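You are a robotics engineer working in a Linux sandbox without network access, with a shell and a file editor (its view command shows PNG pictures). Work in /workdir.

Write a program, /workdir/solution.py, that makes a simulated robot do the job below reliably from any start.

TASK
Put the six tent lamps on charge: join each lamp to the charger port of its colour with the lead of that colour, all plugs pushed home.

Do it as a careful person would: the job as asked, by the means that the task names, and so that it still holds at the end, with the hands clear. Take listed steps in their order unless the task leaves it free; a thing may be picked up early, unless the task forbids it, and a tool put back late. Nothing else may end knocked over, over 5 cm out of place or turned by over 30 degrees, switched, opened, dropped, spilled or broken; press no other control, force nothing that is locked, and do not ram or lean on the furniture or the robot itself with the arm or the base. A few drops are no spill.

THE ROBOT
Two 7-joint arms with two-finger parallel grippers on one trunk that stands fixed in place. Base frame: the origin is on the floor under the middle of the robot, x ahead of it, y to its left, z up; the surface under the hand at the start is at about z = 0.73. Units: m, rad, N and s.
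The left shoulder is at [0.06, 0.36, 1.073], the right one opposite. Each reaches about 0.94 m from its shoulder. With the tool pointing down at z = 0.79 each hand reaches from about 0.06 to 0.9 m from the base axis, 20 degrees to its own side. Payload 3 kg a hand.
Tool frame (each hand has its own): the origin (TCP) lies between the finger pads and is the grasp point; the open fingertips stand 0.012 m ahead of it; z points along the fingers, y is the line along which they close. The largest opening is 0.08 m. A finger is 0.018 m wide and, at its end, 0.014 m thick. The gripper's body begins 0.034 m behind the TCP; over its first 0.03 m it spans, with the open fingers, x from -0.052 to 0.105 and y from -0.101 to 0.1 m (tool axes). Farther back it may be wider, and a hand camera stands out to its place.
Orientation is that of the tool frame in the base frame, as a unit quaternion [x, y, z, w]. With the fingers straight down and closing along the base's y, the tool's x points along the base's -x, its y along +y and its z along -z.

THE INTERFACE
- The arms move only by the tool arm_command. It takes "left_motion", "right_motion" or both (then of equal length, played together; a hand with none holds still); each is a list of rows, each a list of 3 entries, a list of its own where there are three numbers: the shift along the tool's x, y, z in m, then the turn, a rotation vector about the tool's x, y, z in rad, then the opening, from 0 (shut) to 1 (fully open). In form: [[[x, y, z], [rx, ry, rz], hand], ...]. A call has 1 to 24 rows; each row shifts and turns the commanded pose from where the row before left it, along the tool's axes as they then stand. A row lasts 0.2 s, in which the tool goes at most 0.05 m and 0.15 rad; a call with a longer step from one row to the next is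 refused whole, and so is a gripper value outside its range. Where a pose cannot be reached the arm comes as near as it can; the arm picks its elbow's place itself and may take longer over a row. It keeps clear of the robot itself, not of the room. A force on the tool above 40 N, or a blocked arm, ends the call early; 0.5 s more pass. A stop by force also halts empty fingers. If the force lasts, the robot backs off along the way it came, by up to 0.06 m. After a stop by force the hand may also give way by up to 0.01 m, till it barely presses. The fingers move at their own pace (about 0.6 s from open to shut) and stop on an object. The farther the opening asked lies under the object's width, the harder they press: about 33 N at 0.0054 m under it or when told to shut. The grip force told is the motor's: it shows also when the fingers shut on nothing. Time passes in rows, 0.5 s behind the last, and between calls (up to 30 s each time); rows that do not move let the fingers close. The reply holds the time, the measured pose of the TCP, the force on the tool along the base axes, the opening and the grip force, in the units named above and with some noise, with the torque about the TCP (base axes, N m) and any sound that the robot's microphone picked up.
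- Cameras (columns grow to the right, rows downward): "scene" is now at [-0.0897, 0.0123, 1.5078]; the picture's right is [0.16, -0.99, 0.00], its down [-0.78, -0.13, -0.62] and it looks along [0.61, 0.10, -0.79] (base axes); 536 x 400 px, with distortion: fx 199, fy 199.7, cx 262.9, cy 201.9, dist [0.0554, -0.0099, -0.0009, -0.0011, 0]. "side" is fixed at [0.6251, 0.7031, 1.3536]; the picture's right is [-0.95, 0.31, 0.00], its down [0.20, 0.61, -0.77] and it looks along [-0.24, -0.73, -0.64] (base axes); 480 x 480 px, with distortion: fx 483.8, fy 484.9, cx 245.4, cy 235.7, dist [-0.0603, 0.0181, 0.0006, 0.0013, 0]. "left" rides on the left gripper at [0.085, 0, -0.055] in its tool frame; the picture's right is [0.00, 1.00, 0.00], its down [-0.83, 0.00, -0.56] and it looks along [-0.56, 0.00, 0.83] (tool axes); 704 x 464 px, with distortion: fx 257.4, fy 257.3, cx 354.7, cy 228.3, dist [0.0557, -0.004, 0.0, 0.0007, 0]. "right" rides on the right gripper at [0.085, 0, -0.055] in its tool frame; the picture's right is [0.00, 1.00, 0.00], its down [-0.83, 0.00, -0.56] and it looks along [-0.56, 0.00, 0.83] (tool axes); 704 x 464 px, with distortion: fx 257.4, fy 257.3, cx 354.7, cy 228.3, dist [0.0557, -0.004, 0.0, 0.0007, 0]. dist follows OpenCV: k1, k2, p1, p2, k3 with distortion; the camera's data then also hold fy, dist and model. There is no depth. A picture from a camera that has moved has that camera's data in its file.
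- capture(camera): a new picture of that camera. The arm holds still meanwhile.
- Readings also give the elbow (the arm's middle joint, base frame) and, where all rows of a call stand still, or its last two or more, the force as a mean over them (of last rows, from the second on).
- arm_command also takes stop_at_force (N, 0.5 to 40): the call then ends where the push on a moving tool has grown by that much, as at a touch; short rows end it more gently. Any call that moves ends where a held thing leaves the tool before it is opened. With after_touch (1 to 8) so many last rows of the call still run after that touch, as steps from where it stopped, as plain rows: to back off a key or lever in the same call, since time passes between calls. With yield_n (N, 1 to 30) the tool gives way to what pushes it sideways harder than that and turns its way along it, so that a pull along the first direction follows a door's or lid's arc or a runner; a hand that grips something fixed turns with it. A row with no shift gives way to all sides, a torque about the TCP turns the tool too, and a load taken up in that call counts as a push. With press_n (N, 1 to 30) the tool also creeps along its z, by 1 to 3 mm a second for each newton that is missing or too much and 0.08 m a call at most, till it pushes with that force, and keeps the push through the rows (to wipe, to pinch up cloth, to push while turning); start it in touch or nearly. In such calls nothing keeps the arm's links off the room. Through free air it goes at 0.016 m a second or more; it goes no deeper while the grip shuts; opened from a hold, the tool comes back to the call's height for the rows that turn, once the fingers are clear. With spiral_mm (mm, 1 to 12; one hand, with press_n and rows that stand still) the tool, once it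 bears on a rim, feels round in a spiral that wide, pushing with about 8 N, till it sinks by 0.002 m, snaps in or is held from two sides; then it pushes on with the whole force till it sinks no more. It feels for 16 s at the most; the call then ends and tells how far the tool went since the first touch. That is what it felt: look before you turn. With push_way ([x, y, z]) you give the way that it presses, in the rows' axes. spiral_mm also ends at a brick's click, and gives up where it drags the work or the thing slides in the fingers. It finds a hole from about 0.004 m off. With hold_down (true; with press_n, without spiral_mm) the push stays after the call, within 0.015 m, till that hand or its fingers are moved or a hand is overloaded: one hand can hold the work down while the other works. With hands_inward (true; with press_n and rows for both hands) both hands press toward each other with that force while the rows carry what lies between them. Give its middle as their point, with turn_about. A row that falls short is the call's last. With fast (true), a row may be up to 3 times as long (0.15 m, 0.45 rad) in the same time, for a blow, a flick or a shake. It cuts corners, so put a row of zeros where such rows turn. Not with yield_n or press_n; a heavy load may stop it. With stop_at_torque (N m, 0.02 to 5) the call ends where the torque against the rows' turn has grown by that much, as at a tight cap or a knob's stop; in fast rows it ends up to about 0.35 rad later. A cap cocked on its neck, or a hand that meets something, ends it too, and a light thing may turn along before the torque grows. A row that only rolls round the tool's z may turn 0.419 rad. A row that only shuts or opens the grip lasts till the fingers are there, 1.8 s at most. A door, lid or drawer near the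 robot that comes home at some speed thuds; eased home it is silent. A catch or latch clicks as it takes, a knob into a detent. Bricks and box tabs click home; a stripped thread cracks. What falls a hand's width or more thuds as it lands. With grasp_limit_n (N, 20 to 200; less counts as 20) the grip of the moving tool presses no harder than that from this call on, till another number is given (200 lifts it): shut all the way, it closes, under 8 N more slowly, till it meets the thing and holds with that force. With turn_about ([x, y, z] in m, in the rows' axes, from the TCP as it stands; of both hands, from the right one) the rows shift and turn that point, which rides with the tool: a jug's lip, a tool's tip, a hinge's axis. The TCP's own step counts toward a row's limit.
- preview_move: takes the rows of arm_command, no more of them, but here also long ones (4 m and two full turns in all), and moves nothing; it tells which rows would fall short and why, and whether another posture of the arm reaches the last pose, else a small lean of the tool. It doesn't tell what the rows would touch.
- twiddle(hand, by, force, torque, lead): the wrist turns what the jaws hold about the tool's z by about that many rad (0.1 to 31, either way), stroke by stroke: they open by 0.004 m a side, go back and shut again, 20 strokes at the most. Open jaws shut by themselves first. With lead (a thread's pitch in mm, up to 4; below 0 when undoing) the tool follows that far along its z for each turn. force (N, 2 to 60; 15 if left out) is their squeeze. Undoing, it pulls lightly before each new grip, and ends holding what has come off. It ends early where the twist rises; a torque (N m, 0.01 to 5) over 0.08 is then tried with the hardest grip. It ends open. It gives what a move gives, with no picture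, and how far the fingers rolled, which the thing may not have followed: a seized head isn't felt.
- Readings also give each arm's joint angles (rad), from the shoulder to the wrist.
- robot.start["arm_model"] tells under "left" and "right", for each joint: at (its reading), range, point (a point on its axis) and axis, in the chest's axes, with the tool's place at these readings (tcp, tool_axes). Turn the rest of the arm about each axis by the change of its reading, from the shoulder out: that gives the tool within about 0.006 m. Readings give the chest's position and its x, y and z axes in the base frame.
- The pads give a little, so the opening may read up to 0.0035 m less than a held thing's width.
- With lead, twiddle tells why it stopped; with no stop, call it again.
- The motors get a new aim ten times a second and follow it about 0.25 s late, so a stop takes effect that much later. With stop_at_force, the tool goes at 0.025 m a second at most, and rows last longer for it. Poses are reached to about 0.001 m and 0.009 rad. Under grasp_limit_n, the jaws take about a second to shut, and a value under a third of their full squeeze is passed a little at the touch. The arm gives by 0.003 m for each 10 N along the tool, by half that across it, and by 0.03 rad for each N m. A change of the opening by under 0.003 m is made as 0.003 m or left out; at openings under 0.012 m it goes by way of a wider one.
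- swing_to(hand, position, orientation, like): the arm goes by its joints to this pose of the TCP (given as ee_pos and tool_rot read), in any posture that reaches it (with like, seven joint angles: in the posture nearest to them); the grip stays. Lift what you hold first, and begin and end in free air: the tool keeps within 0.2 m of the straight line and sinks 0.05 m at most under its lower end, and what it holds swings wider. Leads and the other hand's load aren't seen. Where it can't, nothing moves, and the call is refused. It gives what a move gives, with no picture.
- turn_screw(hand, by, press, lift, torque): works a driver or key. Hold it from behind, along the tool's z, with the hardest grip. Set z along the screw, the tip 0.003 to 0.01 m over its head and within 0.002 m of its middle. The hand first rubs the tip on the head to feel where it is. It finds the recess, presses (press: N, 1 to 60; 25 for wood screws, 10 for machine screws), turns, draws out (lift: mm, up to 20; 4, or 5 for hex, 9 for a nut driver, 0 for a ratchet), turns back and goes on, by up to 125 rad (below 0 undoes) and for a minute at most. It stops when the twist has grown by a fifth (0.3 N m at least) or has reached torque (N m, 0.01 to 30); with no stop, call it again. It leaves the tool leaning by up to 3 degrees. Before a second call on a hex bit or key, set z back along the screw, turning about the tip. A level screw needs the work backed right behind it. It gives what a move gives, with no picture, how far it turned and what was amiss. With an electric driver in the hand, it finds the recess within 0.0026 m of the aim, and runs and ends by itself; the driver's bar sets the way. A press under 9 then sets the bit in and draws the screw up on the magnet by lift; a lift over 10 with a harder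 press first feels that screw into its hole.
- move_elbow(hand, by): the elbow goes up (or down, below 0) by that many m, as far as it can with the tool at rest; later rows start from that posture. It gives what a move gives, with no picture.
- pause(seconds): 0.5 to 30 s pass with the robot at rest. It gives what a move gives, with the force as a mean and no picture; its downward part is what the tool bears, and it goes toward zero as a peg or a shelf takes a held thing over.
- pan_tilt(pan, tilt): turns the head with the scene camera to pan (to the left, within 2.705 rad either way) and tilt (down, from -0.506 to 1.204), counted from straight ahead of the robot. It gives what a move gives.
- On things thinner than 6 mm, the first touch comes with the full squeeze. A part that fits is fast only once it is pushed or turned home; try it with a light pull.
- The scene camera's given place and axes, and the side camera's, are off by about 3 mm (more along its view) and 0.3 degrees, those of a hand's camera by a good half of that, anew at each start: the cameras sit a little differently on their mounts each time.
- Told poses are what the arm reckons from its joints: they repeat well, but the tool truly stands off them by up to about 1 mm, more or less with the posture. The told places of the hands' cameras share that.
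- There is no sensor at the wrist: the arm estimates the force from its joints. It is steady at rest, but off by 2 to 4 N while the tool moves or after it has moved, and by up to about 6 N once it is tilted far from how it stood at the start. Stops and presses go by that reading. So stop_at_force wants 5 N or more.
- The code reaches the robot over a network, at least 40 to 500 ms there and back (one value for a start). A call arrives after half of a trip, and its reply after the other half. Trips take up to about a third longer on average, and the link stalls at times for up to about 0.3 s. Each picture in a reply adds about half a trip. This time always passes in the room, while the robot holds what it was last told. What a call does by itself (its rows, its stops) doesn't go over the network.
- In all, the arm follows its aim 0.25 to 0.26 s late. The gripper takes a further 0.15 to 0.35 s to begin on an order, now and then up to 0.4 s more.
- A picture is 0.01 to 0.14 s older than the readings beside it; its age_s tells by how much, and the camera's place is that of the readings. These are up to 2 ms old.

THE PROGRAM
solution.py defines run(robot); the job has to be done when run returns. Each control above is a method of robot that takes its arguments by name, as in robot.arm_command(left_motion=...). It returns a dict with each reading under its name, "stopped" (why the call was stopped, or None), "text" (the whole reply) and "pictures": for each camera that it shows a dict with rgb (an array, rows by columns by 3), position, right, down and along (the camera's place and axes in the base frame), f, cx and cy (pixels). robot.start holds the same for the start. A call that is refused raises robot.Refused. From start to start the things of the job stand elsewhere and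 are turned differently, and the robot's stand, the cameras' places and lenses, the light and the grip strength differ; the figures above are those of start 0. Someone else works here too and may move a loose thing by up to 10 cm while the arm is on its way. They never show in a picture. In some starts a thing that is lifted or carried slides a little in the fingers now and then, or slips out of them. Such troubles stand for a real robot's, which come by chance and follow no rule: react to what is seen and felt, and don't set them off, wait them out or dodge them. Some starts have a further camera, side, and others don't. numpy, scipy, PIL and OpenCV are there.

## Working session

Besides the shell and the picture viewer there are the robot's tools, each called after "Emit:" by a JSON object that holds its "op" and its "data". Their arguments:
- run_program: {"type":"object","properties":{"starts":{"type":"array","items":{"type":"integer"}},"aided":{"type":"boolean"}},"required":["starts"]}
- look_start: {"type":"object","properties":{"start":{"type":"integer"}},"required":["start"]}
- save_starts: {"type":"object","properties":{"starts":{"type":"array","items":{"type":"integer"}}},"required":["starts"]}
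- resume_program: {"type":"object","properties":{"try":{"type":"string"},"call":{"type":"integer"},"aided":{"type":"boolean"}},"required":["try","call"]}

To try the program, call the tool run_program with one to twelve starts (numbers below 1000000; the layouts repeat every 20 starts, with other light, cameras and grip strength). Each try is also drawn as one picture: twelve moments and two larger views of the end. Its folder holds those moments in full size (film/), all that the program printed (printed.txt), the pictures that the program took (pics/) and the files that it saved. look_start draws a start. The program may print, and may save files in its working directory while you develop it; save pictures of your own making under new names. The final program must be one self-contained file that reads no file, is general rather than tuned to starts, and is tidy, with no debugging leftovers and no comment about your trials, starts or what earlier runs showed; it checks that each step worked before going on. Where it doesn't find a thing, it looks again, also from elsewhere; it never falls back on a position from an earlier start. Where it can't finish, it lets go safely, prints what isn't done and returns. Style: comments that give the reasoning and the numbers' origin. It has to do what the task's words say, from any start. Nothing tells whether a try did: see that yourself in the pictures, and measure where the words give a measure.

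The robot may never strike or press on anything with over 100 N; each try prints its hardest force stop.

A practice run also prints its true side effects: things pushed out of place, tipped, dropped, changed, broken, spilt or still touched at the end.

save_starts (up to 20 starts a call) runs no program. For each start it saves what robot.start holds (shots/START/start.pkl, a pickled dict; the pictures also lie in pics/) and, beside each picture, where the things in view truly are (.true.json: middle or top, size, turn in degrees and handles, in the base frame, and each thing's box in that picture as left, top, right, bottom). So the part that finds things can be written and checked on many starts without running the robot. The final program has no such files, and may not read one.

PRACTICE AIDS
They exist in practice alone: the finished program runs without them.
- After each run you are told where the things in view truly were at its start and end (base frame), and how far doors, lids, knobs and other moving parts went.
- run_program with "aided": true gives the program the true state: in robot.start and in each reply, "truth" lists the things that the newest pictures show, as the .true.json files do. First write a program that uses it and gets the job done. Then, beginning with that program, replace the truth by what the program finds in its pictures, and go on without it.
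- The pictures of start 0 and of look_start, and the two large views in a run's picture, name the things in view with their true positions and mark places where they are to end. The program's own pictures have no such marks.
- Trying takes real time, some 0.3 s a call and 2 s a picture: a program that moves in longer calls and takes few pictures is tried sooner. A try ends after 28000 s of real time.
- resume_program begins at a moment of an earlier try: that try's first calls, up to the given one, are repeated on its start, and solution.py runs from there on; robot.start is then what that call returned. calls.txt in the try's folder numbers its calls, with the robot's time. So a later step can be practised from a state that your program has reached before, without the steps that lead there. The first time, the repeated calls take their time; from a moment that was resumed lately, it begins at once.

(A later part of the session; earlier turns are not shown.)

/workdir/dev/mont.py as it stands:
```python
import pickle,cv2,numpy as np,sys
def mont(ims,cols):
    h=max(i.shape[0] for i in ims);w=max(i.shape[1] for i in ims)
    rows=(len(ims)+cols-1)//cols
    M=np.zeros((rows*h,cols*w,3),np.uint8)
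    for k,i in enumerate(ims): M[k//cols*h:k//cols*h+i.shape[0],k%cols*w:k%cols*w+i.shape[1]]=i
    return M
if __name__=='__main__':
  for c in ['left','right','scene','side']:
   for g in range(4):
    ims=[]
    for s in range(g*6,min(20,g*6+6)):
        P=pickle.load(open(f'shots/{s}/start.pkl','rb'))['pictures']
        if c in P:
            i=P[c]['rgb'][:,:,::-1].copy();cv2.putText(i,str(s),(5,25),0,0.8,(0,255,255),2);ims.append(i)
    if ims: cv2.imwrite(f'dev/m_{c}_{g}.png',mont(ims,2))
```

View /workdir/dev/a.png

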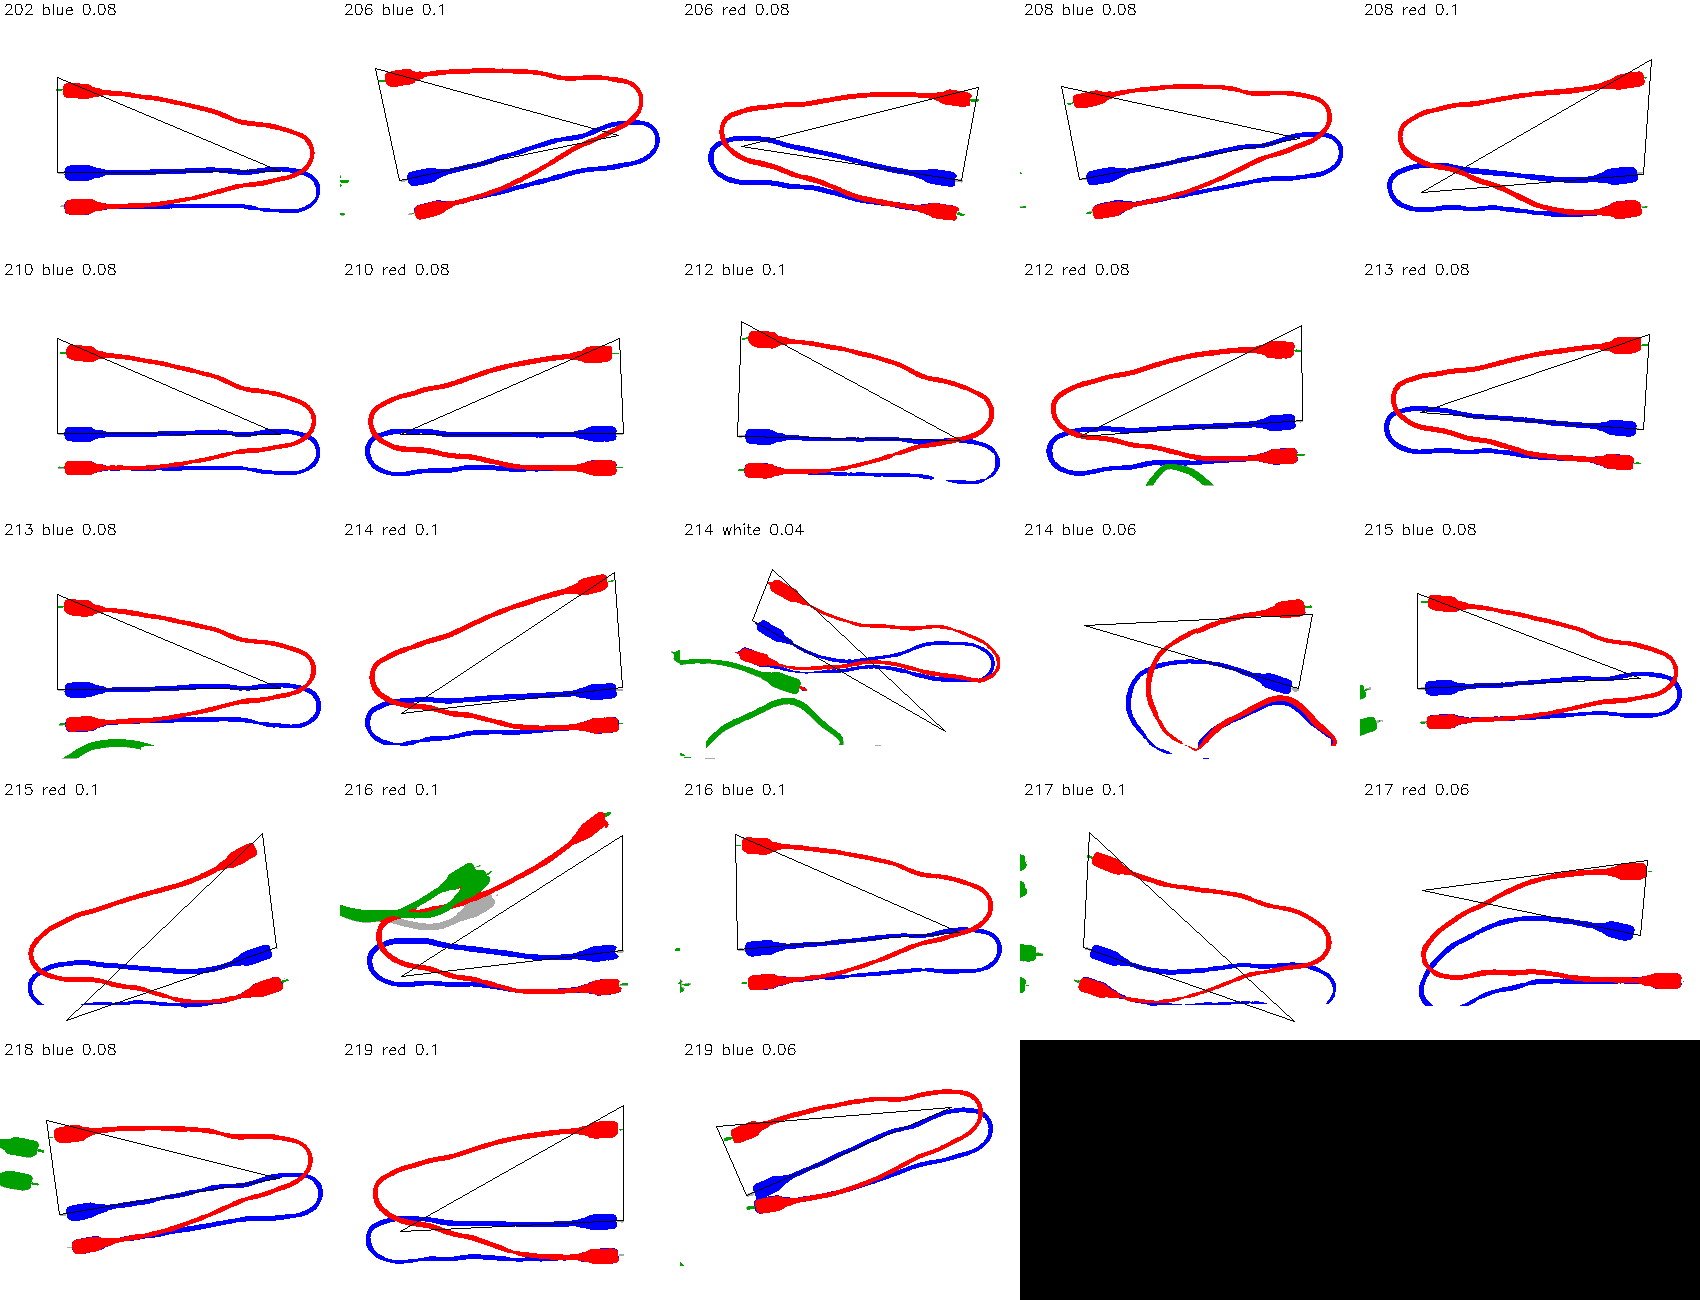

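```bash
cd /workdir; ls src dev; wc -l src/*; cat src/h_planner.py
```

```text
dev:
a.png
a1.png
b.png
ba.py
base.py
build.sh
cam.py
cams.py
debug.py
debug_v5.py
ends.py
exp1.py
exp2.py
exp3.py
exp4.py
exp5.py
exp_base.py
exp_data.py
exp_reach.py
exp_twist.py
final.py
forces.py
i_job_030.py
kin.py
land.py
lg.sh
lib.py
m_left_0.png
m_left_1.png
m_left_2.png
m_left_3.png
m_right_0.png
m_right_1.png
m_right_2.png
m_right_3.png
m_scene_0.png
m_scene_1.png
m_scene_2.png
m_scene_3.png
m_side_0.png
m_side_1.png
m_side_2.png
m_side_3.png
maps.py
mk_hook.py
mkstate.py
mont.py
o1.txt
o2.txt
pk.py
plan.py
plans.png
pm.py
res_job.py
res_plug.py
res_twist.py
show.py
solution_026.py
solution_027.py
solution_030.py
src_v1
src_v2
src_v3
src_v4
src_v5
states.py
t1.py
t10.py
t11.py
t2.py
t20.py
t21.py
t22.py
t23.py
t24.py
t25.py
t26.py
t27.py
t28.py
t29.py
t3.py
t30.py
t31.py
t32.py
t33.py
t34.py
t35.py
t35a.txt
t35b.txt
t36.py
t4.py
t40.py
t41.py
t42.py
t5.py
t6.py
t7.py
t8.py
t9.py
tw.py
tw2.py
vs.py

src:
a_head.py
b_view.py
c_holes.py
d_table.py
e_rig.py
f_grasps.py
g_scene.py
h_planner.py
i_job.py
   79 src/a_head.py
   88 src/b_view.py
  133 src/c_holes.py
  222 src/d_table.py
  194 src/e_rig.py
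   66 src/f_grasps.py
  103 src/g_scene.py
  231 src/h_planner.py
  432 src/i_job.py
 1548 total


# ----------------------------------------------------------------------------------------------------------- choosing

# All steps are rated on one scale. Taking a free plug costs about 1. A step that only prepares another one costs 1.5
# more, and what is likely to fail (a cable under a finger, a repeat of a failure) about 3 more. What may disturb other
# leads or put one over the table's edge costs 4 to 6 more. The marks on that scale:
EASY = 2.5          # up to here, no preparing step could be cheaper
POOR = 9            # from here on, look from elsewhere before making the step
STUCK = 11          # from here on, leave a half-joined lead and begin another one
HOPELESS = 16       # from here on, don't try


def cheapest(options):
    return min(options, key=lambda option: option.cost, default=None)


def least_cost(options):
    return min((option.cost for option in options), default=np.inf)


class Planner:
    """Rates the steps that could be made on a map of the table. An option names its step, its hand, the hole that it
    serves (key) and the place where it begins (at)."""

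    def __init__(self, rig, scene):
        self.rig, self.scene = rig, scene
        self.tried = []                                       # options not to repeat on a lead that has not moved
        self.spots = {colour: [] for colour in COLOURS}       # where each lead's free plug has been laid

    def strain(self, hand, pose):
        """A cost for poses near the ends of the arm's reach, or with the wrist turned far outward."""
        stretch = self.rig.stretch(hand, pose)
        if not FOLDED + 0.005 < stretch < REACH:
            return np.inf
        return (ramp(stretch, 0.55, REACH) + ramp(-stretch, -0.3, -FOLDED)
                + 1.5 * ramp(SIDE[hand] * pose[3], 100 * DEG, 140 * DEG))

    def hole_strain(self, hand, key):
        return self.strain(hand, upright(USUAL_HOLD, self.scene.holes[key] - PIN * UP))

    def taking(self, point, yaw, key):
        """The least strain with which a hand could take a plug from here to its hole."""
        return min(self.strain(hand, plug_grasp(hand, point, yaw, LEANS[1])) + self.hole_strain(hand, key)
                   for hand in SIDE)

    def history(self, hand, key, point):
        """A cost for trying this lead again within a finger's width of the same place; half for the other hand."""
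        return sum(3 if hand == earlier.hand else 1.5 for earlier in self.tried
                   if earlier.key[1] == key[1] and np.linalg.norm((earlier.at - point)[:2]) < 0.015)

    def plug_options(self, table, plugs, key):
        """Ways to take a plug: straight down on it, or along the table from in front of its pin, which pushes a
        neighbouring plug back out of the way."""
        leads, others, blocks = table.leads(), table.leads(without=key[1]), self.scene.blocks()
        lumps = table.lumps(leads)
        cables = leads * (cv2.dilate(lumps, np.ones((5, 5), np.uint8)) < 0.3)
        for plug, run_up in itertools.product(plugs, (0, RUN_UP)):
            # The open fingers stand 10 to 24 mm to each side. A cable is in the way only under their tips, a plug
            # under their slanting sides too, and anything that lies on the plug would be gripped with it.
            landing = plug.point + run_up * heading(plug.yaw)
            clutter = (5 * table.share(leads, landing, plug.yaw, (-0.01, 0.006), (0.0115, 0.025))
                       + 8 * table.share(lumps, landing, plug.yaw, (-0.02, 0.013), (0.0115, 0.026))
                       + 10 * table.share(others, plug.point, plug.yaw, (-RELIEF, BODY - 0.002), (0, 0.006)))
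            if run_up:      # sliding fingers would sweep cables along
                clutter += 0.7 + 10 * table.share(cables, plug.point, plug.yaw, (-0.01, run_up), (0.008, 0.025))
            partner = next((other.point for other in plugs if other is not plug), plug.point)
            for hand, lean in itertools.product(SIDE, LEANS):
                grasps = [plug_grasp(hand, point, plug.yaw, lean) for point in (plug.point, landing)]
                gap = min(room(grasp, blocks) for grasp in grasps)
                if gap > CLEARANCE:
                    cost = (max(self.strain(hand, grasp) for grasp in grasps) + self.hole_strain(hand, key)
                            + self.history(hand, key, landing) + clutter + 2 * (1 - plug.quality)
                            + LEANS[0] - lean + 0.5 * ramp(-gap, -0.025, 0))
                    yield Record(cost=cost, step='connect', hand=hand, key=key, at=landing, plug=plug, lean=lean,
                                 run_up=run_up, partner=partner)

    def rake_options(self, table, plugs, key):
        """Ways to push a plug into the open, square to its cable and 16 to 41 mm behind its strain relief, where the
        cable is stiff enough to take the plug along."""
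        plan, leads, blocks = table.plan, table.leads(), self.scene.blocks()
        others = ndimage.binary_dilation(table.others(key[1]), iterations=8).astype(np.float32)
        for plug, (point, yaw), side in itertools.product(plugs, table.cable_points(key[1]), (1, -1)):
            forward = heading(plug.yaw)
            behind, aside = (plug.point - point) @ forward, np.cross(forward, plug.point - point)[2]
            if not 0.04 < behind < 0.065 or abs(aside) > 0.3 * behind:
                continue
            way = plug.yaw + wrapped(2 * (yaw - plug.yaw)) / 2 + side * np.pi / 2
            start = point - RAKE_GAP * heading(way)
            clutter = 20 * table.share(leads, start - 0.005 * heading(way), way, (-0.006, 0.006), (0, 0.015))
            for far in (0.04, 0.06, 0.08, 0.1, 0.12):
                # This half of the lead swings about its bend, 0.2 m behind the plug, which turns the plug as on a
                # radius of 0.3 m. It would shove along whatever lies in the swept triangle.
                end, turn = plug.point + far * heading(way), plug.yaw + side * far / 0.3
                pin, bend = plug.point + PIN_TIP * forward, plug.point - 0.2 * forward
                swept = np.linspace(np.linspace(pin, pin + (far + 0.015) * heading(way), 12), bend, 20)[:15]
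                partners = [other.point - plug.point for other in plugs if other is not plug]
                shoved = plan.sample(others, swept).max() + any(
                    to @ heading(way) > 0 and np.linalg.norm(to) < far + 0.04 for to in partners)
                cost = (1.5 + clutter + 3 * far + min(self.taking(end, turn, key), POOR) + 4 * shoved
                        + 6 * ramp(-plan.at(table.inland, end), -0.08, -0.03))
                if cost > HOPELESS - 4:
                    continue
                cost += 4 * ramp(-room(plug_grasp('left', end, turn, LEANS[0]), blocks), -0.03, 0.01)
                for hand in SIDE:
                    pose = tips_at(hand, start, way + np.pi, AWAY)
                    if hand_gap(pose, blocks, 0) > CLEARANCE:
                        effort = self.strain(hand, pose) + self.history(hand, key, point) + 0.2 * abs(pose[3])
                        yield Record(cost=cost + effort, step='rake', hand=hand, key=key, at=point, way=way, far=far)

    def cable_options(self, table, plugs, key):
        """Ways to lift a lead by its cable, which may run through the jaws up to 58 degrees askew. The plugs then
        land less surely than a raked one, so this costs 2 more than a rake. Only the 30 best are kept."""
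        leads, blocks, rated = table.leads(), self.scene.blocks(), []
        for point, yaw in table.cable_points(key[1]):
            # The shorter of the two hanging ends is at least as long as the way to the nearest plug.
            shorter = min((np.linalg.norm(point - plug.point) - RELIEF for plug in plugs), default=0.02)
            if shorter < 0.01:
                continue
            second_strand = table.share(leads, point, yaw, (-0.005, 0.005), (0.005, 0.012))
            for askew in np.radians([0, 25, -25, 42, -42, 58, -58]):
                clutter = 8 * (second_strand + table.share(leads, point, yaw + askew, (-0.007, 0.007), (0.011, 0.029)))
                for hand, turn, pitch in itertools.product(SIDE, (0, np.pi), (-12 * DEG, AWAY)):
                    grasp = tips_at(hand, point - 0.0005 * UP, yaw + askew + turn, pitch)       # just on the table
                    cost = (3.5 + self.strain(hand, grasp) + self.history(hand, key, point) + clutter
                            + 1.2 * askew ** 2 + 0.2 * abs(grasp[3]) + 0.5 * abs(pitch) + 0.5 * ramp(-shorter, -0.2, 0))
                    rated.append(Record(cost=cost, step='move_lead', hand=hand, key=key, at=point, grasp=grasp,
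                                        length=CABLE_LENGTH - shorter))
        rated = sorted((option for option in rated if np.isfinite(option.cost)), key=lambda option: option.cost)
        gaps = ((hand_gap(option.grasp, blocks, CABLE_OPENING), option) for option in rated)
        for gap, option in itertools.islice((pair for pair in gaps if pair[0] > CLEARANCE), 30):
            option.cost += ramp(-gap, -0.02, 0)
            yield option

    def first_end_options(self, table, colour):
        """Ways to begin a lead. Its port comes first: the heavy charger holds the lead while the other end is fetched,
        where a lamp could be pulled over. A lead that lies under others would drag them along, so it waits.

        Where leads are woven, one has to come out from under. Its bend stays a hook, so the best plug is one from
        which more than half of the lead lies bare; moving it by the cable is the worst."""
        key, plugs, lie = ('port', colour), table.plugs(colour, 2), table.lie(colour)
        options = list(self.plug_options(table, plugs, key))
        if lie.covered:
            for option in options:
                option.cost += 3 * ramp(-lie.bare_from(option.plug.point), -0.6, -0.4) + self.way_out(option, lie).cost
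        if least_cost(options) > EASY:
            for option in itertools.chain(self.rake_options(table, plugs, key), self.cable_options(table, plugs, key)):
                option.cost += 2 * lie.touched + 4 * bool(lie.covered)
                options.append(option)
        laying = {hand: self.free_spot(table, colour, hand).cost for hand in {option.hand for option in options}}
        for option in options:
            option.cost += (1.5 + 0.5 * lie.covered) * bool(lie.covered) + laying[option.hand]
        return options

    def second_end_options(self, table, key):
        """Ways to finish a lead. Another one that lies across it would be carried onto the lamps. Laying it again is
        two extra steps, and grows dearer with each time that it has been laid."""
        plugs, covered = table.plugs(key[1], 1), bool(table.lie(key[1]).covered)
        options = list(self.plug_options(table, plugs, key))
        for option in options:
            option.cost += 6 * covered
        if key[0] == 'lamp':
            port = self.scene.holes[mate(key)]
            for hand in SIDE:
                cost = (3 + 1.5 * len(self.spots[key[1]]) + self.hole_strain(hand, mate(key))
                        + self.history(hand, key, port))
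                options.append(Record(cost=cost, step='lay_again', hand=hand, key=mate(key), at=port,
                                      partner=plugs[0].point if plugs else port))
        return options

    def next_step(self, table):
        """The cheapest step, or None. A lead with one end plugged in is finished first, as it lies on top."""
        holes, filled = self.scene.holes, self.scene.filled
        wanted = [key for key in HOLES if key not in filled and key in holes and mate(key) in holes]
        options = [option for key in wanted if mate(key) in filled for option in self.second_end_options(table, key)]
        if least_cost(options) > STUCK:
            options = [option for key in wanted if key[0] == 'port' and mate(key) not in filled
                       for option in self.first_end_options(table, key[1])]
        return cheapest(option for option in options if option.cost < HOPELESS)

    def way_out(self, option, lie):
        """The place to which a covered lead is drawn before it is lifted: along the middle of the strip between the
        table's edge and the row, away from its other plug, and by its whole length if the hand can reach so far."""
        middle = self.scene.middle
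        for far in np.linspace(0.42, 0, 8):
            point = np.array([np.clip(lie.centre[0], middle[0] - 0.19, middle[0] - 0.13),
                              option.partner[1] + np.copysign(far, lie.centre[1] - option.partner[1]), TABLE + 0.1])
            if abs(point[1] - middle[1]) < 0.55 and self.rig.stretch(option.hand, pose_at(point - HANG)) < REACH - 0.02:
                break
        return Record(cost=8 * (0.42 - far), point=point)

    def free_spot(self, table, colour, hand):
        """A place for this hand to lay a plug, from which either hand can take it to its lamp.

        About 0.2 m before the port leaves the leaning hand room beside the row. The spot lies well to one side: from
        straight in front, the cable would loop over the hand and hang across its own hole. The cable draws the plug
        about 25 mm toward the port. A side and a place that have been used for this lead count against it.

        A lead that has been laid twice in vain may have a knot in it, so every second laying from then on allows for
        one. Such a lead has no slack to loop, and reaches far enough from the row only straight in front."""
        port, blocks, crowd, spots = self.scene.holes['port', colour], self.scene.blocks(), table.crowd(colour), []
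        knot = KNOT * (len(self.spots[colour]) in (2, 4, 6))
        asides = (0.04,) if knot else (0.13, 0.155, 0.18)
        for ahead, aside, side in itertools.product((0.19, 0.205, 0.22), asides, (1, -1)):
            point, yaw = np.array([port[0] - ahead, port[1] + side * aside, LYING]), np.arctan2(side * aside, -ahead)
            lying = point - 0.025 * heading(yaw)
            used = sum(2 * (earlier.side == side) + (np.linalg.norm(point - earlier.point) < 0.04)
                       for earlier in self.spots[colour])
            cost = (min(self.taking(lying, yaw, ('lamp', colour)), 5)
                    + min(self.strain(hand, pose_at(point - HANG + 0.03 * UP)), 3)
                    + 1.5 * ramp(-room(plug_grasp(hand, lying, yaw, LEANS[1]), blocks), -0.04, 0)
                    + 2 * ramp(-table.plan.at(table.inland, point), -0.055, -0.015)
                    + 10 * table.plan.at(crowd, lying) + 0.7 * used + 3 * abs(aside - 0.15))
            spots.append(Record(cost=cost, point=point, yaw=yaw, side=side, knot=knot))
        return cheapest(spots)

    def free_line(self, table, colour, hand, length):
        """The ends of a line for this hand to lay a whole lead along, its plugs toward the middle.

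        The plugs land up to 45 mm to either side of it. At 0.175 m before the row that leaves room for the palm
        beside the row, and keeps the lead from sliding over the table's edge."""
        crowd, origin = table.crowd(colour), np.append(self.scene.middle[:2] - [0.175, 0], TABLE)

        def cost(points):       # other leads matter most at the end where the plugs land
            grasp = plug_grasp(hand, points[0], -SIDE[hand] * np.pi / 2, LEANS[0])
            busy = np.average(table.plan.sample(crowd, points), weights=range(len(points), 0, -1))
            return 10 * busy + min(self.strain(hand, grasp), 3)

        line = min((origin + SIDE[hand] * np.linspace([0, start, 0], [0, start + length, 0], 8)
                    for start in (0.08, 0.12, 0.04, 0.16, 0.0, 0.2, -0.04)), key=cost)
        return line[0], line[-1]
```

```bash
cd /workdir; cat dev/lib.py; cat dev/build.sh; ls runs | tail -50
```

```text
import glob,pickle,sys,os,json
sys.path.insert(0,'/workdir/dev')
for _f in sorted(glob.glob('/workdir/src/[a-y]_*.py')): exec(compile(open(_f).read(),_f,'exec'))
from mont import mont
np.set_printoptions(precision=4,suppress=True,linewidth=200)
def pkview(f):
    p=pickle.load(open(f,'rb'));v=View(p,p['hand'],np.array(p['tcp']),Rotation.from_quat(p['quat']).as_matrix(),p['width']);v.truth=p.get('truth');return v
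def save(ims,cols=1,name='a',sc=1):
    ims=[np.clip(i,0,255).astype(np.uint8) for i in ims];ims=[(i[:,:,::-1] if i.ndim==3 else np.dstack([i]*3)) for i in ims]
    m=mont(ims,cols)
    if sc!=1: m=cv2.resize(m,None,fx=sc,fy=sc,interpolation=cv2.INTER_AREA if sc<1 else cv2.INTER_CUBIC)
    cv2.imwrite(f'/workdir/dev/{name}.png',m)
RUNS=sorted(glob.glob('/workdir/runs/008_*'),key=lambda s:int(s.split('start')[1]))
def truth_plugs(run):
    s=int(run.split('start')[1].split('/')[0])%20;T={}
    for c in ['scene','left','right','side']:
        for t in json.load(open(f'/workdir/shots/{s}/pics/000_{c}.true.json'))['things']:
            if 'plug' in t['name']: T[tuple(t['centre'])]=t['name'].split()[0]
    return [(c,np.array(p)) for p,c in T.items()]
def log(*a): print(*a)
def rundir(r): return glob.glob(f'/workdir/runs/{r}')[0] if 'start' in r else glob.glob(f'/workdir/runs/{r}_*')[0]
def numbers(r, kind='v'): return sorted(int(f[-8:-4]) for f in glob.glob(rundir(r) + f'/{kind}[0-9]*.pkl'))
def loadview(r, n, mount=None):
    p = pickle.load(open(f'{rundir(r)}/v{n:04d}.pkl', 'rb'))
    pic = dict(rgb=p['rgb'], f=p['focal'][0], fy=p['focal'][1], cx=p['centre'][0], cy=p['centre'][1], dist=p['dist'], position=p['told'][0], right=p['told'][1][0], down=p['told'][1][1], along=p['told'][1][2])
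    y, ro, pi = Rotation.from_matrix(p['tool_axes'] @ DOWN).as_euler('ZXY'); v = View(pic, p['hand'], np.r_[p['tool'], y, pi, ro], p['opening']); v.remount(p['mount'] if mount is None else mount[p['hand']]); v.number = n
    return v
def loadstate(r, n): return pickle.load(open(f'{rundir(r)}/s{n:04d}.pkl', 'rb'))
class FakeRobot:
    def __init__(s): s.start = pickle.load(open('/workdir/shots/0/start.pkl', 'rb'))
def loadjob(r, n):
    j = Job(FakeRobot()); s = loadstate(r, n); j.rig.mount = s['mount']; j.planner.tried = s['failures']; j.planner.spots = s['spots']
    for k in ('holes', 'filled', 'middle', 'outline', 'grey'): setattr(j.scene, k, s[k])
    return j, [loadview(r, k, j.rig.mount) for k in [k for k in numbers(r) if k <= n][-2:]]
cd /workdir; cat src/[a-y]_*.py dev/debug.py > solution.py; for l in "$@"; do echo "$l" >> solution.py; done; python3 -m py_compile solution.py && rm -rf __pycache__
029_start101
029_start102
029_start103
029_start104
029_start105
029_start106
029_start107
029_start108
029_start109
029_start110
029_start111
030_start112
030_start113
030_start114
030_start115
030_start116
030_start117
030_start118
030_start119
030_start122
030_start128
030_start130
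030_start146
031_start119
032_start130
033_start119
034_start130
035_start116
036_start202
036_start206
036_start208
036_start210
036_start212
036_start213
036_start214
036_start215
036_start216
036_start217
036_start218
036_start219
037_start116
037_start16
037_start216
037_start36
037_start56
037_start76
038_start216
039_start216
040_start216
041_start216
```

```bash
cd /workdir; cat src/[a-y]_*.py > solution.py; python3 -m py_compile solution.py && rm -rf __pycache__; cp -r src dev/src_v6; cat dev/t42.py; cat runs/036_start216/log.txt | head -120
```

```text
"""every rake in the logs: the map before (own lead blue, others grey), own lead after (red), predicted triangle"""
from lib import *
import re
tiles=[]
for r in sorted(glob.glob('/workdir/runs/036_*'))[:12]:
    L=[l for l in open(r+'/log.txt') if l.startswith('STEP')]
    for a,b in zip(L,L[1:]):
        if not a.startswith('STEP rake') or 'call' not in b: continue
        name=r.split('/')[-1]; n0,n1=int(a.split()[-1]),int(b.split()[-1]); colour=re.search(r"'(\w+)'\)",a)[1]
        j,v0=loadjob(name,n0); t0=j.scene.table_map(v0); j1,v1=loadjob(name,n1); t1=j1.scene.table_map(v1)
        at=np.array([float(x) for x in re.search(r'at \[(.*?)\]',a)[1].split()]); way,far=float(a.split()[-4])*DEG,float(a.split()[-3])
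        im=np.full(t0.plan.shape+(3,),255,np.uint8)
        im[t0.leads(without=colour)>0.4]=(170,170,170); im[t1.leads(without=colour)>0.4]=(0,160,0)
        im[t0.layers[colour]>0.4]=(0,0,255); im[t1.layers[colour]>0.4]=(255,0,0)
        plug=min(t0.plugs(colour,2),key=lambda p:np.linalg.norm(p.point[:2]-at)); f=heading(plug.yaw)
        pin,bend=plug.point+PIN_TIP*f,plug.point-0.2*f
        poly=np.array([t0.plan.index(p)[::-1] for p in (pin,pin+(far+0.015)*heading(way),bend)]).astype(np.int32)
        cv2.polylines(im,[poly],True,(0,0,0),1)
        c=t0.plan.index(plug.point-0.09*f).astype(int); y0=int(np.clip(c[1]-170,0,im.shape[1]-340))
        tiles.append(cv2.putText(np.ascontiguousarray(im[70:330,y0:y0+340]),f'{name[9:]} {colour} {far}',(3,14),0,0.5,(0,0,0),1))
save(tiles[:25],5)
print(len(tiles))
   #1 t=2/2 l [0.6708 0.2000 1.0583 | -0 12 0] e[-0.9  0.  -0.2] F[-2.8, 0.0, -0.1] w0.0204 q[0.2 0.4 0.1 1.5 0.  1.4 0.2]  
   #1 t=2/2 r [0.6714 -0.1999 1.0593 | 0 12 0] e[-0.3  0.1  0.8] F[0.0, -1.6, 0.0] w0.0195 q[0.1 0.4 0.1 1.5 0.  1.4 0.3]  
   look left 2
   look right 3
   #4 t=6/11 l [0.6971 0.1986 0.9698 | 70 20 0] e[-0.3  0.   0.6] F[-1.4, 0.0, 0.7] w0.0204 q[ 0.2  0.5 -0.   1.7  0.4  1.1  1.2]  
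   #4 t=6/11 r [0.6976 -0.3158 0.9700 | -70 20 -0] e[0.2 0.4 0.8] F[0.0, -1.0, -0.1] w0.0195 q[ 0.   0.4 -0.1  1.7  0.4  1.2  1. ]  
   look left 5
   look right 6
   #7 t=9/19 l [0.7155 0.1211 0.9665 | 0 14 -0] e[-0.2 -0.1  0.4] F[-3.2, 1.4, 0.1] w0.0204 q[0.3 0.7 0.1 1.2 0.  1.4 0.3]  
   #7 t=9/19 r [0.7161 -0.2388 0.9662 | 0 14 -0] e[0.4 0.  0.1] F[-0.8, -1.4, -0.6] w0.0195 q[ 0.1  0.6  0.1  1.4 -0.   1.4  0.2]  
   look left 8
   look right 9
   #10 t=12/26 l [0.6597 0.1447 0.9785 | 0 32 0] e[-0.3  0.5  0.2] F[-2.8, 1.6, -0.3] w0.0204 q[0.2 0.8 0.1 1.2 0.1 1.8 0.3]  
   #10 t=12/26 r [0.6699 -0.2592 0.9793 | -0 32 0] e[0.5 0.  1. ] F[-0.3, 1.0, 0.2] w0.0195 q[0.1 0.7 0.1 1.3 0.  1.7 0.2]  
   look left 11
   look right 12
find_row [ 0.6864 -0.0592  0.799 ] 12 mounts [array([-0.4, -2.7,  2.2,  3.2, -2.1, -1. ]), array([-0.7, -0.4, -0.5,  3.1, -2.2, -5.4])]
STEP connect right ('port', 'green') cost 0.71 at [ 0.431 -0.117] buried 0 1.00 lean 45 call 12
   #13 t=28/55 l [0.3997 0.5504 1.1008 | 0 20 -0] e[-0.3  0.4  0.8] F[-1.1, -0.9, -1.3] w0.0204 q[-0.2 -0.3 -0.2  2.3 -0.2  1.5 -0.3]  
   #13 t=28/55 r [0.4428 -0.1577 0.8022 | -73 45 0] e[-0.5 -0.3 -0.1] F[-1.7, -0.3, 1.5] w0.0195 q[0.1 0.4 0.2 2.5 1.2 0.8 0.5]  
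   look right 14
same_plug [-0.5  1. ] -1 q0.97
   #15 t=31/63 r [0.4347 -0.1322 0.7630 | -74 45 0] e[-0.2  0.  -0.3] F[-0.8, -1.0, 1.2] w0.0195 q[0.1 0.5 0.2 2.4 1.3 0.7 0.4]  
   #16 t=34/69 r [0.4316 -0.1214 0.7461 | -74 45 0] e[-0.2 -0.1  0.1] F[0.6, -1.8, 2.0] w0.0195 q[0.2 0.5 0.2 2.4 1.4 0.7 0.3] {'stop_at_force': 8} 
   look right 17
same_plug [ 0.  -0.6] 1 q0.93
   #18 t=36/81 r [0.4316 -0.1215 0.7461 | -74 45 0] e[-0.2 -0.2  0.1] F[0.6, -1.8, 1.8] w0.0124 q[0.2 0.5 0.2 2.4 1.4 0.7 0.3]  
   #19 t=37/89 r [0.4312 -0.1219 0.8466 | -74 45 -0] e[-0.6 -0.6  0.6] F[-0.7, -0.6, -1.1] w0.0124 q[0.2 0.2 0.2 2.5 1.2 0.8 0.6]  
   #20 t=42/120 r [0.4262 -0.1078 1.2146 | -0 0 -0] e[-0.2 -0.3 -0.4] F[0.1, -0.3, -0.7] w0.0124 q[ 0.3 -0.4  0.3  2.1  0.1  1.4  0.5]  
   #21 t=47/136 r [0.4179 -0.1236 1.2146 | -0 0 -0] e[ 0.4  0.4 -0.4] F[0.9, 1.4, 0.5] w0.0124 q[ 0.3 -0.4  0.2  2.1  0.1  1.4  0.5]  
   #22 t=50/142 r [0.4180 -0.1241 1.1750 | -0 0 -0] e[ 0.5 -0.1  0. ] F[0.8, -0.4, 0.6] w0.0124 q[ 0.3 -0.4  0.3  2.2  0.1  1.3  0.5]  
   #23 t=52/150 r [0.5278 -0.0620 1.0343 | -0 0 -0] e[ 0.3  0.  -0.7] F[-1.1, -0.3, 0.9] w0.0124 q[ 0.3  0.1  0.3  2.1 -0.   1.   0.6]  
   #24 t=55 move_elbow right el[ 0.27 -0.46  1.3 ] q[-0.8  0.8  1.6  2.  -0.8  1.3  1.1] 
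   #25 t=58/162 r [0.6580 -0.0189 0.9021 | 0 -45 0] e[ 0.1  0.1 -0.5] F[1.1, -1.0, -0.6] w0.0124 q[-0.3  0.8  1.   1.9 -1.9  0.8  1.8]  
   #26 t=59/164 r [0.6776 0.0304 0.8825 | -0 -45 0] e[-0.3 -0.6 -0.1] F[0.8, -2.2, 0.1] w0.0124 q[-0.2  1.   1.   1.8 -1.9  0.9  1.8]  
   look right 27
sight_hole ('port', 'green') True [0.  0.1 0. ] calls 2
   #28 t=60/170 r [0.6681 0.0312 0.8375 | 0 -45 0] e[ 0.2  0.2 -0.1] F[1.1, -1.7, 1.6] w0.0124 q[-0.2  1.   0.9  1.8 -2.   0.9  1.9]  
   #29 t=63/176 r [0.6680 0.0313 0.8273 | -0 -45 0] e[ 0.1  0.3 11.7] F[0.2, -1.0, 2.5] w0.0124 q[-0.1  1.   0.9  1.8 -2.   0.9  1.9] {'stop_at_force': 8} ["stopped in row 9 (right hand): the force on the tool changed by as much as was asked; the commanded pose now lies on the row's line, as far along as the tool got"]
   #30 t=65/183 r [0.6777 0.0311 0.8248 | -0 -45 0] e[-0.2  0.1  2.5] F[1.7, -0.5, 8.1] w0.0124 q[-0.1  1.   0.9  1.7 -2.   0.9  1.9]  
feel_for_hole ('port', 'green') face -0.3 peck [0. 0.] sank 2.5
   #31 t=66/185 r [0.6776 0.0311 0.8231 | -0 -45 0] e[-0.3  0.1  3.8] F[0.0, -1.4, 12.0] w0.0124 q[-0.1  1.   0.9  1.7 -2.   0.9  1.9]  
   #32 t=67/187 r [0.6776 0.0311 0.8221 | -0 -45 0] e[-0.3  0.1  5.8] F[0.3, -1.7, 15.7] w0.0124 q[-0.1  1.   0.9  1.7 -2.   0.9  1.9]  
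   #33 t=68/189 r [0.6773 0.0313 0.8178 | 0 -45 0] e[-0.6  0.3  4.5] F[0.8, -0.8, 11.2] w0.0124 q[-0.1  1.1  0.9  1.7 -2.   0.9  1.9]  ['heard: snap']
   #34 t=69/193 r [0.6772 0.0314 0.8177 | -0 -45 0] e[-0.7  0.4  7.4] F[-0.4, -2.3, 18.1] w0.0124 q[-0.1  1.1  0.9  1.7 -2.   0.9  1.9]  
   #35 t=70/195 r [0.6772 0.0314 0.8177 | 0 -45 0] e[0. 0. 0.] F[4.1, 1.8, 1.6] w0.0124 q[-0.1  1.   0.9  1.7 -2.   0.9  1.9]  
push True depth 9.6
   #36 t=71/198 r [0.6771 0.0314 0.8176 | 0 -45 0] e[-0.1  0.  -0.1] F[0.6, -1.3, 2.0] w0.0224 q[-0.1  1.   0.9  1.7 -2.   0.9  1.9]  
   #37 t=72/199 r [0.6272 0.0306 0.8375 | -0 -45 -0] e[ 0.  -0.8 -0.2] F[2.3, -1.6, -0.9] w0.0224 q[-0.2  0.9  0.9  1.9 -2.   0.9  2. ]  
   #38 t=74/200 r [0.6280 0.0309 1.0196 | 0 -45 0] e[ 0.8 -0.5 -0.4] F[-0.1, -1.8, -1.8] w0.0224 q[-0.4  0.6  1.2  1.9 -1.6  0.9  1.7]  
   #39 t=77 swing_to right el[ 0.17 -0.35  1.38] q[0.1 0.1 0.1 2.  0.  1.3 0.1] 
   #40 t=80 swing_to left el[0.19 0.32 1.37] q[0.2 0.2 0.2 1.9 0.1 1.3 0.3] 
   #41 t=82/208 l [0.6595 0.1443 0.9795 | -0 32 0] e[-0.5  0.1  1.2] F[-3.7, 1.1, -0.6] w0.0204 q[0.2 0.8 0.2 1.2 0.1 1.8 0.3]  
   #41 t=82/208 r [0.6685 -0.2589 0.9796 | 0 32 -0] e[-0.9  0.3  1.3] F[0.2, 0.3, -0.5] w0.0194 q[0.1 0.7 0.  1.3 0.1 1.7 0.1]  
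   look left 42
   look right 43
STEP connect right ('lamp', 'green') cost 0.73 at [ 0.499 -0.116] buried 0 1.00 lean 35 call 43
   #44 t=88/218 l [0.4009 0.5493 1.1001 | -0 20 0] e[ 0.9 -0.7  0.1] F[-3.3, 0.9, 0.2] w0.0204 q[-0.2 -0.3 -0.2  2.3 -0.2  1.5 -0.4]  
   #44 t=88/218 r [0.5318 -0.1008 0.8076 | 25 35 -0] e[ 0.3 -0.1 -0.5] F[-2.1, 0.0, 0.6] w0.0194 q[ 0.4  0.7  0.2  1.7 -0.1  1.3  0.1]  
   look right 45
same_plug [ 0.4 -0.8] 1 q0.96
   #46 t=90/224 r [0.5128 -0.1100 0.7652 | 25 35 0] e[-0.2 -0.1  0.1] F[0.9, 0.5, 0.8] w0.0194 q[ 0.4  0.8  0.2  1.8 -0.1  1.2  0.1]  
   #47 t=93/228 r [0.5046 -0.1141 0.7460 | 25 35 0] e[-0.1 -0.3  0. ] F[2.1, 1.3, 1.1] w0.0194 q[ 0.4  0.8  0.2  1.8 -0.1  1.2  0.1] {'stop_at_force': 8} 
   look right 48
same_plug [ 0.2 -0.3] 1 q0.91
   #49 t=95/238 r [0.5048 -0.1140 0.7462 | 25 35 0] e[ 0.1 -0.2  0.2] F[2.1, 1.4, 1.2] w0.0123 q[ 0.4  0.8  0.2  1.8 -0.1  1.2  0.1]  
   #50 t=98/245 r [0.5677 -0.0412 1.0698 | 0 0 0] e[ 0.2  0.2 -0.2] F[0.0, -1.8, 0.5] w0.0123 q[ 0.4  0.2  0.2  1.9 -0.   1.1  0.6]  
   #51 t=100 move_elbow right el[ 0.29 -0.43  1.29] q[-0.7  0.8  1.6  1.8 -0.8  1.4  1.1] 
   #52 t=106/269 r [0.6700 0.1174 0.9428 | 0 -55 0] e[ 0.6 -0.4 -0.2] F[0.9, -2.8, -0.6] w0.0123 q[ 0.   0.9  0.9  1.6 -2.   1.   1.9]  
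   #53 t=107/272 r [0.6694 0.1182 0.9079 | 0 -55 -0] e[ 0.   0.4 -0.1] F[-0.6, -1.6, 1.2] w0.0123 q[ 0.   1.   0.9  1.6 -2.   1.   1.9]  
   look right 54
sight_hole ('lamp', 'green') True [ 0.  -0.3  0. ] calls 2
   #55 t=108/279 r [0.6997 0.1173 0.8626 | 0 -55 -0] e[ 0.3 -0.3 -0.4] F[0.0, -2.2, 0.9] w0.0123 q[ 0.1  1.1  0.9  1.5 -2.1  1.   1.9]  
   #56 t=110/282 r [0.6600 0.1171 0.8629 | 0 -55 -0] e[ 0.6 -0.5 -0.1] F[0.7, -0.3, -0.5] w0.0123 q[ 0.1  1.   0.9  1.6 -2.1  1.   2. ]  
   #57 t=112/290 r [0.6597 0.1181 0.8509 | 0 -55 -0] e[0.3 0.5 9.9] F[1.8, -0.1, 0.1] w0.0123 q[ 0.1  1.   0.9  1.6 -2.1  1.   2. ] {'stop_at_force': 8} ["stopped in row 10 (right hand): the force on the tool changed by as much as was asked; the commanded pose now lies on the row's line, as far along as the tool got"]
   #58 t=115/296 r [0.6697 0.1175 0.8481 | 0 -55 0] e[ 0.3 -0.1  2.2] F[1.8, -1.7, 5.6] w0.0123 q[ 0.1  1.1  0.8  1.6 -2.1  1.   2. ]  
feel_for_hole ('lamp', 'green') face -2.1 peck [0. 0.] sank 2.8
   #59 t=116/299 r [0.6698 0.1174 0.8469 | 0 -55 0] e[ 0.4 -0.2  4. ] F[0.0, -1.0, 9.1] w0.0123 q[ 0.1  1.1  0.8  1.6 -2.1  1.   2. ]  
   #60 t=116/301 r [0.6696 0.1174 0.8463 | 0 -55 0] e[ 0.2 -0.2  6.4] F[0.3, -1.2, 12.8] w0.0123 q[ 0.1  1.1  0.8  1.6 -2.1  1.   2. ]  
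   #61 t=117/303 r [0.6696 0.1173 0.8413 | 0 -55 0] e[ 0.2 -0.3  4.4] F[-0.6, -1.4, 10.1] w0.0123 q[ 0.1  1.1  0.8  1.6 -2.1  1.   2. ]  ['heard: snap']
   #62 t=118/306 r [0.6696 0.1174 0.8413 | 0 -55 0] e[ 0.2 -0.2  7.4] F[-1.0, -1.9, 15.3] w0.0123 q[ 0.1  1.1  0.8  1.6 -2.1  1.   2. ]  
   #63 t=119/309 r [0.6695 0.1172 0.8413 | 0 -55 0] e[-0.1 -0.2  0. ] F[1.2, 0.7, 2.9] w0.0123 q[ 0.1  1.1  0.8  1.6 -2.1  1.   2. ]  
push True depth 9.6
   #64 t=120/312 r [0.6695 0.1161 0.8412 | 0 -55 0] e[-0.1 -1.3 -0.1] F[0.3, -0.3, 0.2] w0.0223 q[ 0.1  1.1  0.8  1.6 -2.1  1.   2. ]  
   #65 t=122/313 r [0.6198 0.1163 0.8608 | 0 -55 0] e[ 0.2 -1.1 -0.5] F[1.6, -0.7, 1.2] w0.0223 q[ 0.1  1.   0.9  1.8 -2.1  1.1  2.1]  
   #66 t=123/314 r [0.6201 0.1169 1.0197 | 0 -55 0] e[ 0.5 -0.5 -0.3] F[0.1, -1.2, -1.7] w0.0223 q[-0.1  0.7  1.1  1.8 -1.8  1.1  1.8]  
   #67 t=127 swing_to right el[ 0.17 -0.35  1.38] q[0.1 0.1 0.1 2.  0.  1.3 0.1] 
   #68 t=130 swing_to left el[0.19 0.32 1.37] q[0.1 0.2 0.2 1.9 0.1 1.3 0.3] 
   #69 t=132/322 l [0.6598 0.1444 0.9792 | 0 32 -0] e[-0.2  0.2  0.9] F[-1.2, 0.9, -0.3] w0.0204 q[0.2 0.8 0.1 1.2 0.1 1.8 0.3]  
   #69 t=132/322 r [0.6691 -0.2592 0.9790 | 0 32 -0] e[-0.3  0.   0.7] F[-0.4, 1.0, -0.4] w0.0193 q[0.1 0.7 0.  1.3 0.1 1.7 0.1]  
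   look left 70
   look right 71
STEP connect left ('port', 'yellow') cost 1.4 at [ 0.427 -0.036] buried 0 1.00 lean 45 call 71
   #72 t=147/348 r [0.4002 -0.5504 1.0998 | -0 20 -0] e[ 0.2 -0.4 -0.2] F[-1.9, 0.7, 0.9] w0.0193 q[-0.2 -0.3 -0.2  2.3 -0.2  1.5 -0.3]  
   #72 t=147/348 l [0.4355 0.0055 0.8031 | 77 45 0] e[-0.9 -0.1  0.8] F[0.3, -2.4, 0.4] w0.0204 q[0.3 0.5 0.3 2.3 1.4 0.6 0.6]  
   look left 73
same_plug [ 2.4 -1.3] 3 q0.92
   #74 t=151/354 l [0.4323 -0.0200 0.7637 | 79 45 0] e[0.2 0.2 0.4] F[-0.6, 0.0, -1.5] w0.0204 q[0.4 0.6 0.3 2.2 1.6 0.5 0.5]  
   #75 t=154/357 l [0.4307 -0.0305 0.7460 | 80 45 0] e[0.7 0.8 0. ] F[-0.4, -0.3, 2.3] w0.0204 q[0.4 0.7 0.3 2.2 1.6 0.5 0.5] {'stop_at_force': 8} 
   look left 76
same_plug [0.5 0.8] -0 q0.95
   #77 t=156/361 l [0.4307 -0.0304 0.7461 | 79 45 0] e[0.7 0.9 0.1] F[-0.4, -0.1, 1.8] w0.0124 q[0.4 0.7 0.3 2.2 1.6 0.5 0.5]  
   #78 t=157/365 l [0.4300 -0.0302 0.8459 | 79 45 0] e[-0.   1.1 -0.1] F[-0.9, -0.1, -1.3] w0.0124 q[0.4 0.4 0.4 2.3 1.5 0.6 0.7]  
   #79 t=162/379 l [0.4272 -0.0420 1.2153 | -0 -0 0] e[0.8 1.1 0.3] F[-0.9, -0.9, -1.5] w0.0124 q[ 0.5 -0.1  0.3  1.8  0.   1.4  0.8]  
   #80 t=167/391 l [0.4171 0.1041 1.2151 | -0 -0 0] e[0.9 1.4 0.1] F[0.0, -1.3, 1.0] w0.0124 q[ 0.4 -0.4  0.2  2.1  0.1  1.4  0.6]  
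   #81 t=170/398 l [0.4168 0.1038 1.1755 | -0 -0 0] e[0.6 1.1 0.5] F[0.5, -0.5, 0.0] w0.0124 q[ 0.4 -0.4  0.2  2.2  0.1  1.3  0.6]  
   #82 t=173/405 l [0.5268 0.0313 1.0348 | -0 -0 0] e[ 0.6  0.6 -0.2] F[-1.7, 0.4, -0.7] w0.0124 q[ 0.4  0.1  0.2  2.  -0.   1.   0.6]  
   #83 t=176 move_elbow left el[0.29 0.45 1.29] q[-0.7  0.8  1.6  2.  -0.9  1.3  1.2] 
   #84 t=178/421 l [0.6570 -0.0266 0.9030 | 0 -45 -0] e[ 0.4  0.7 -0.2] F[1.4, -0.2, -0.2] w0.0124 q[-0.2  0.9  1.   1.9 -1.9  0.9  1.8]  
   #85 t=179/426 l [0.6765 -0.0762 0.8830 | -0 -45 0] e[-0.1  1.1 -0.2] F[2.1, -1.8, 0.9] w0.0124 q[-0.1  1.   1.   1.7 -1.9  1.   1.8]  
   look left 86
sight_hole ('port', 'yellow') True [0.  0.4 0. ] calls 2
   #87 t=181/433 l [0.6664 -0.0762 0.8382 | -0 -45 0] e[-0.2  0.7  0. ] F[2.3, -0.6, 0.3] w0.0124 q[-0.   1.1  0.9  1.7 -2.   0.9  1.8]  
   #88 t=183/440 l [0.6667 -0.0759 0.8295 | -0 -45 0] e[ 0.1  1.  13.3] F[2.0, -1.8, 3.9] w0.0124 q[-0.   1.1  0.9  1.6 -2.   0.9  1.9] {'stop_at_force': 8} ["stopped in row 8 (left hand): the force on the tool changed by as much as was asked; the commanded pose now lies on the row's line, as far along as the tool got"]
   #89 t=185/447 l [0.6787 -0.0766 0.8271 | -0 -46 -0] e[2.1 0.3 2.6] F[5.2, -2.2, 5.0] w0.0125 q[-0.   1.1  0.9  1.6 -2.   0.9  1.8]  
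feel_for_hole ('port', 'yellow') face 1.3 peck [0. 0.] sank 2.4
   #90 t=186/450 l [0.6788 -0.0769 0.8257 | 0 -46 -0] e[ 2.1 -0.   4.2] F[4.8, -3.2, 8.7] w0.0124 q[-0.   1.1  0.9  1.6 -2.   0.9  1.8]  
   #91 t=187/452 l [0.6785 -0.0769 0.8247 | 0 -46 -0] e[ 1.8 -0.   6.2] F[4.4, -0.9, 13.8] w0.0124 q[-0.   1.1  0.9  1.6 -2.   0.9  1.9]  
   #92 t=188/455 l [0.6785 -0.0769 0.8236 | 0 -46 -0] e[ 1.8 -0.   8.1] F[4.1, 0.9, 17.5] w0.0124 q[-0.   1.1  0.9  1.6 -2.   0.9  1.9]  
   #93 t=189/458 l [0.6783 -0.0768 0.8195 | 0 -46 -0] e[1.6 0.1 7. ] F[4.4, -0.3, 14.8] w0.0124 q[-0.   1.1  0.9  1.6 -2.   0.9  1.9]  ['heard: snap']
```

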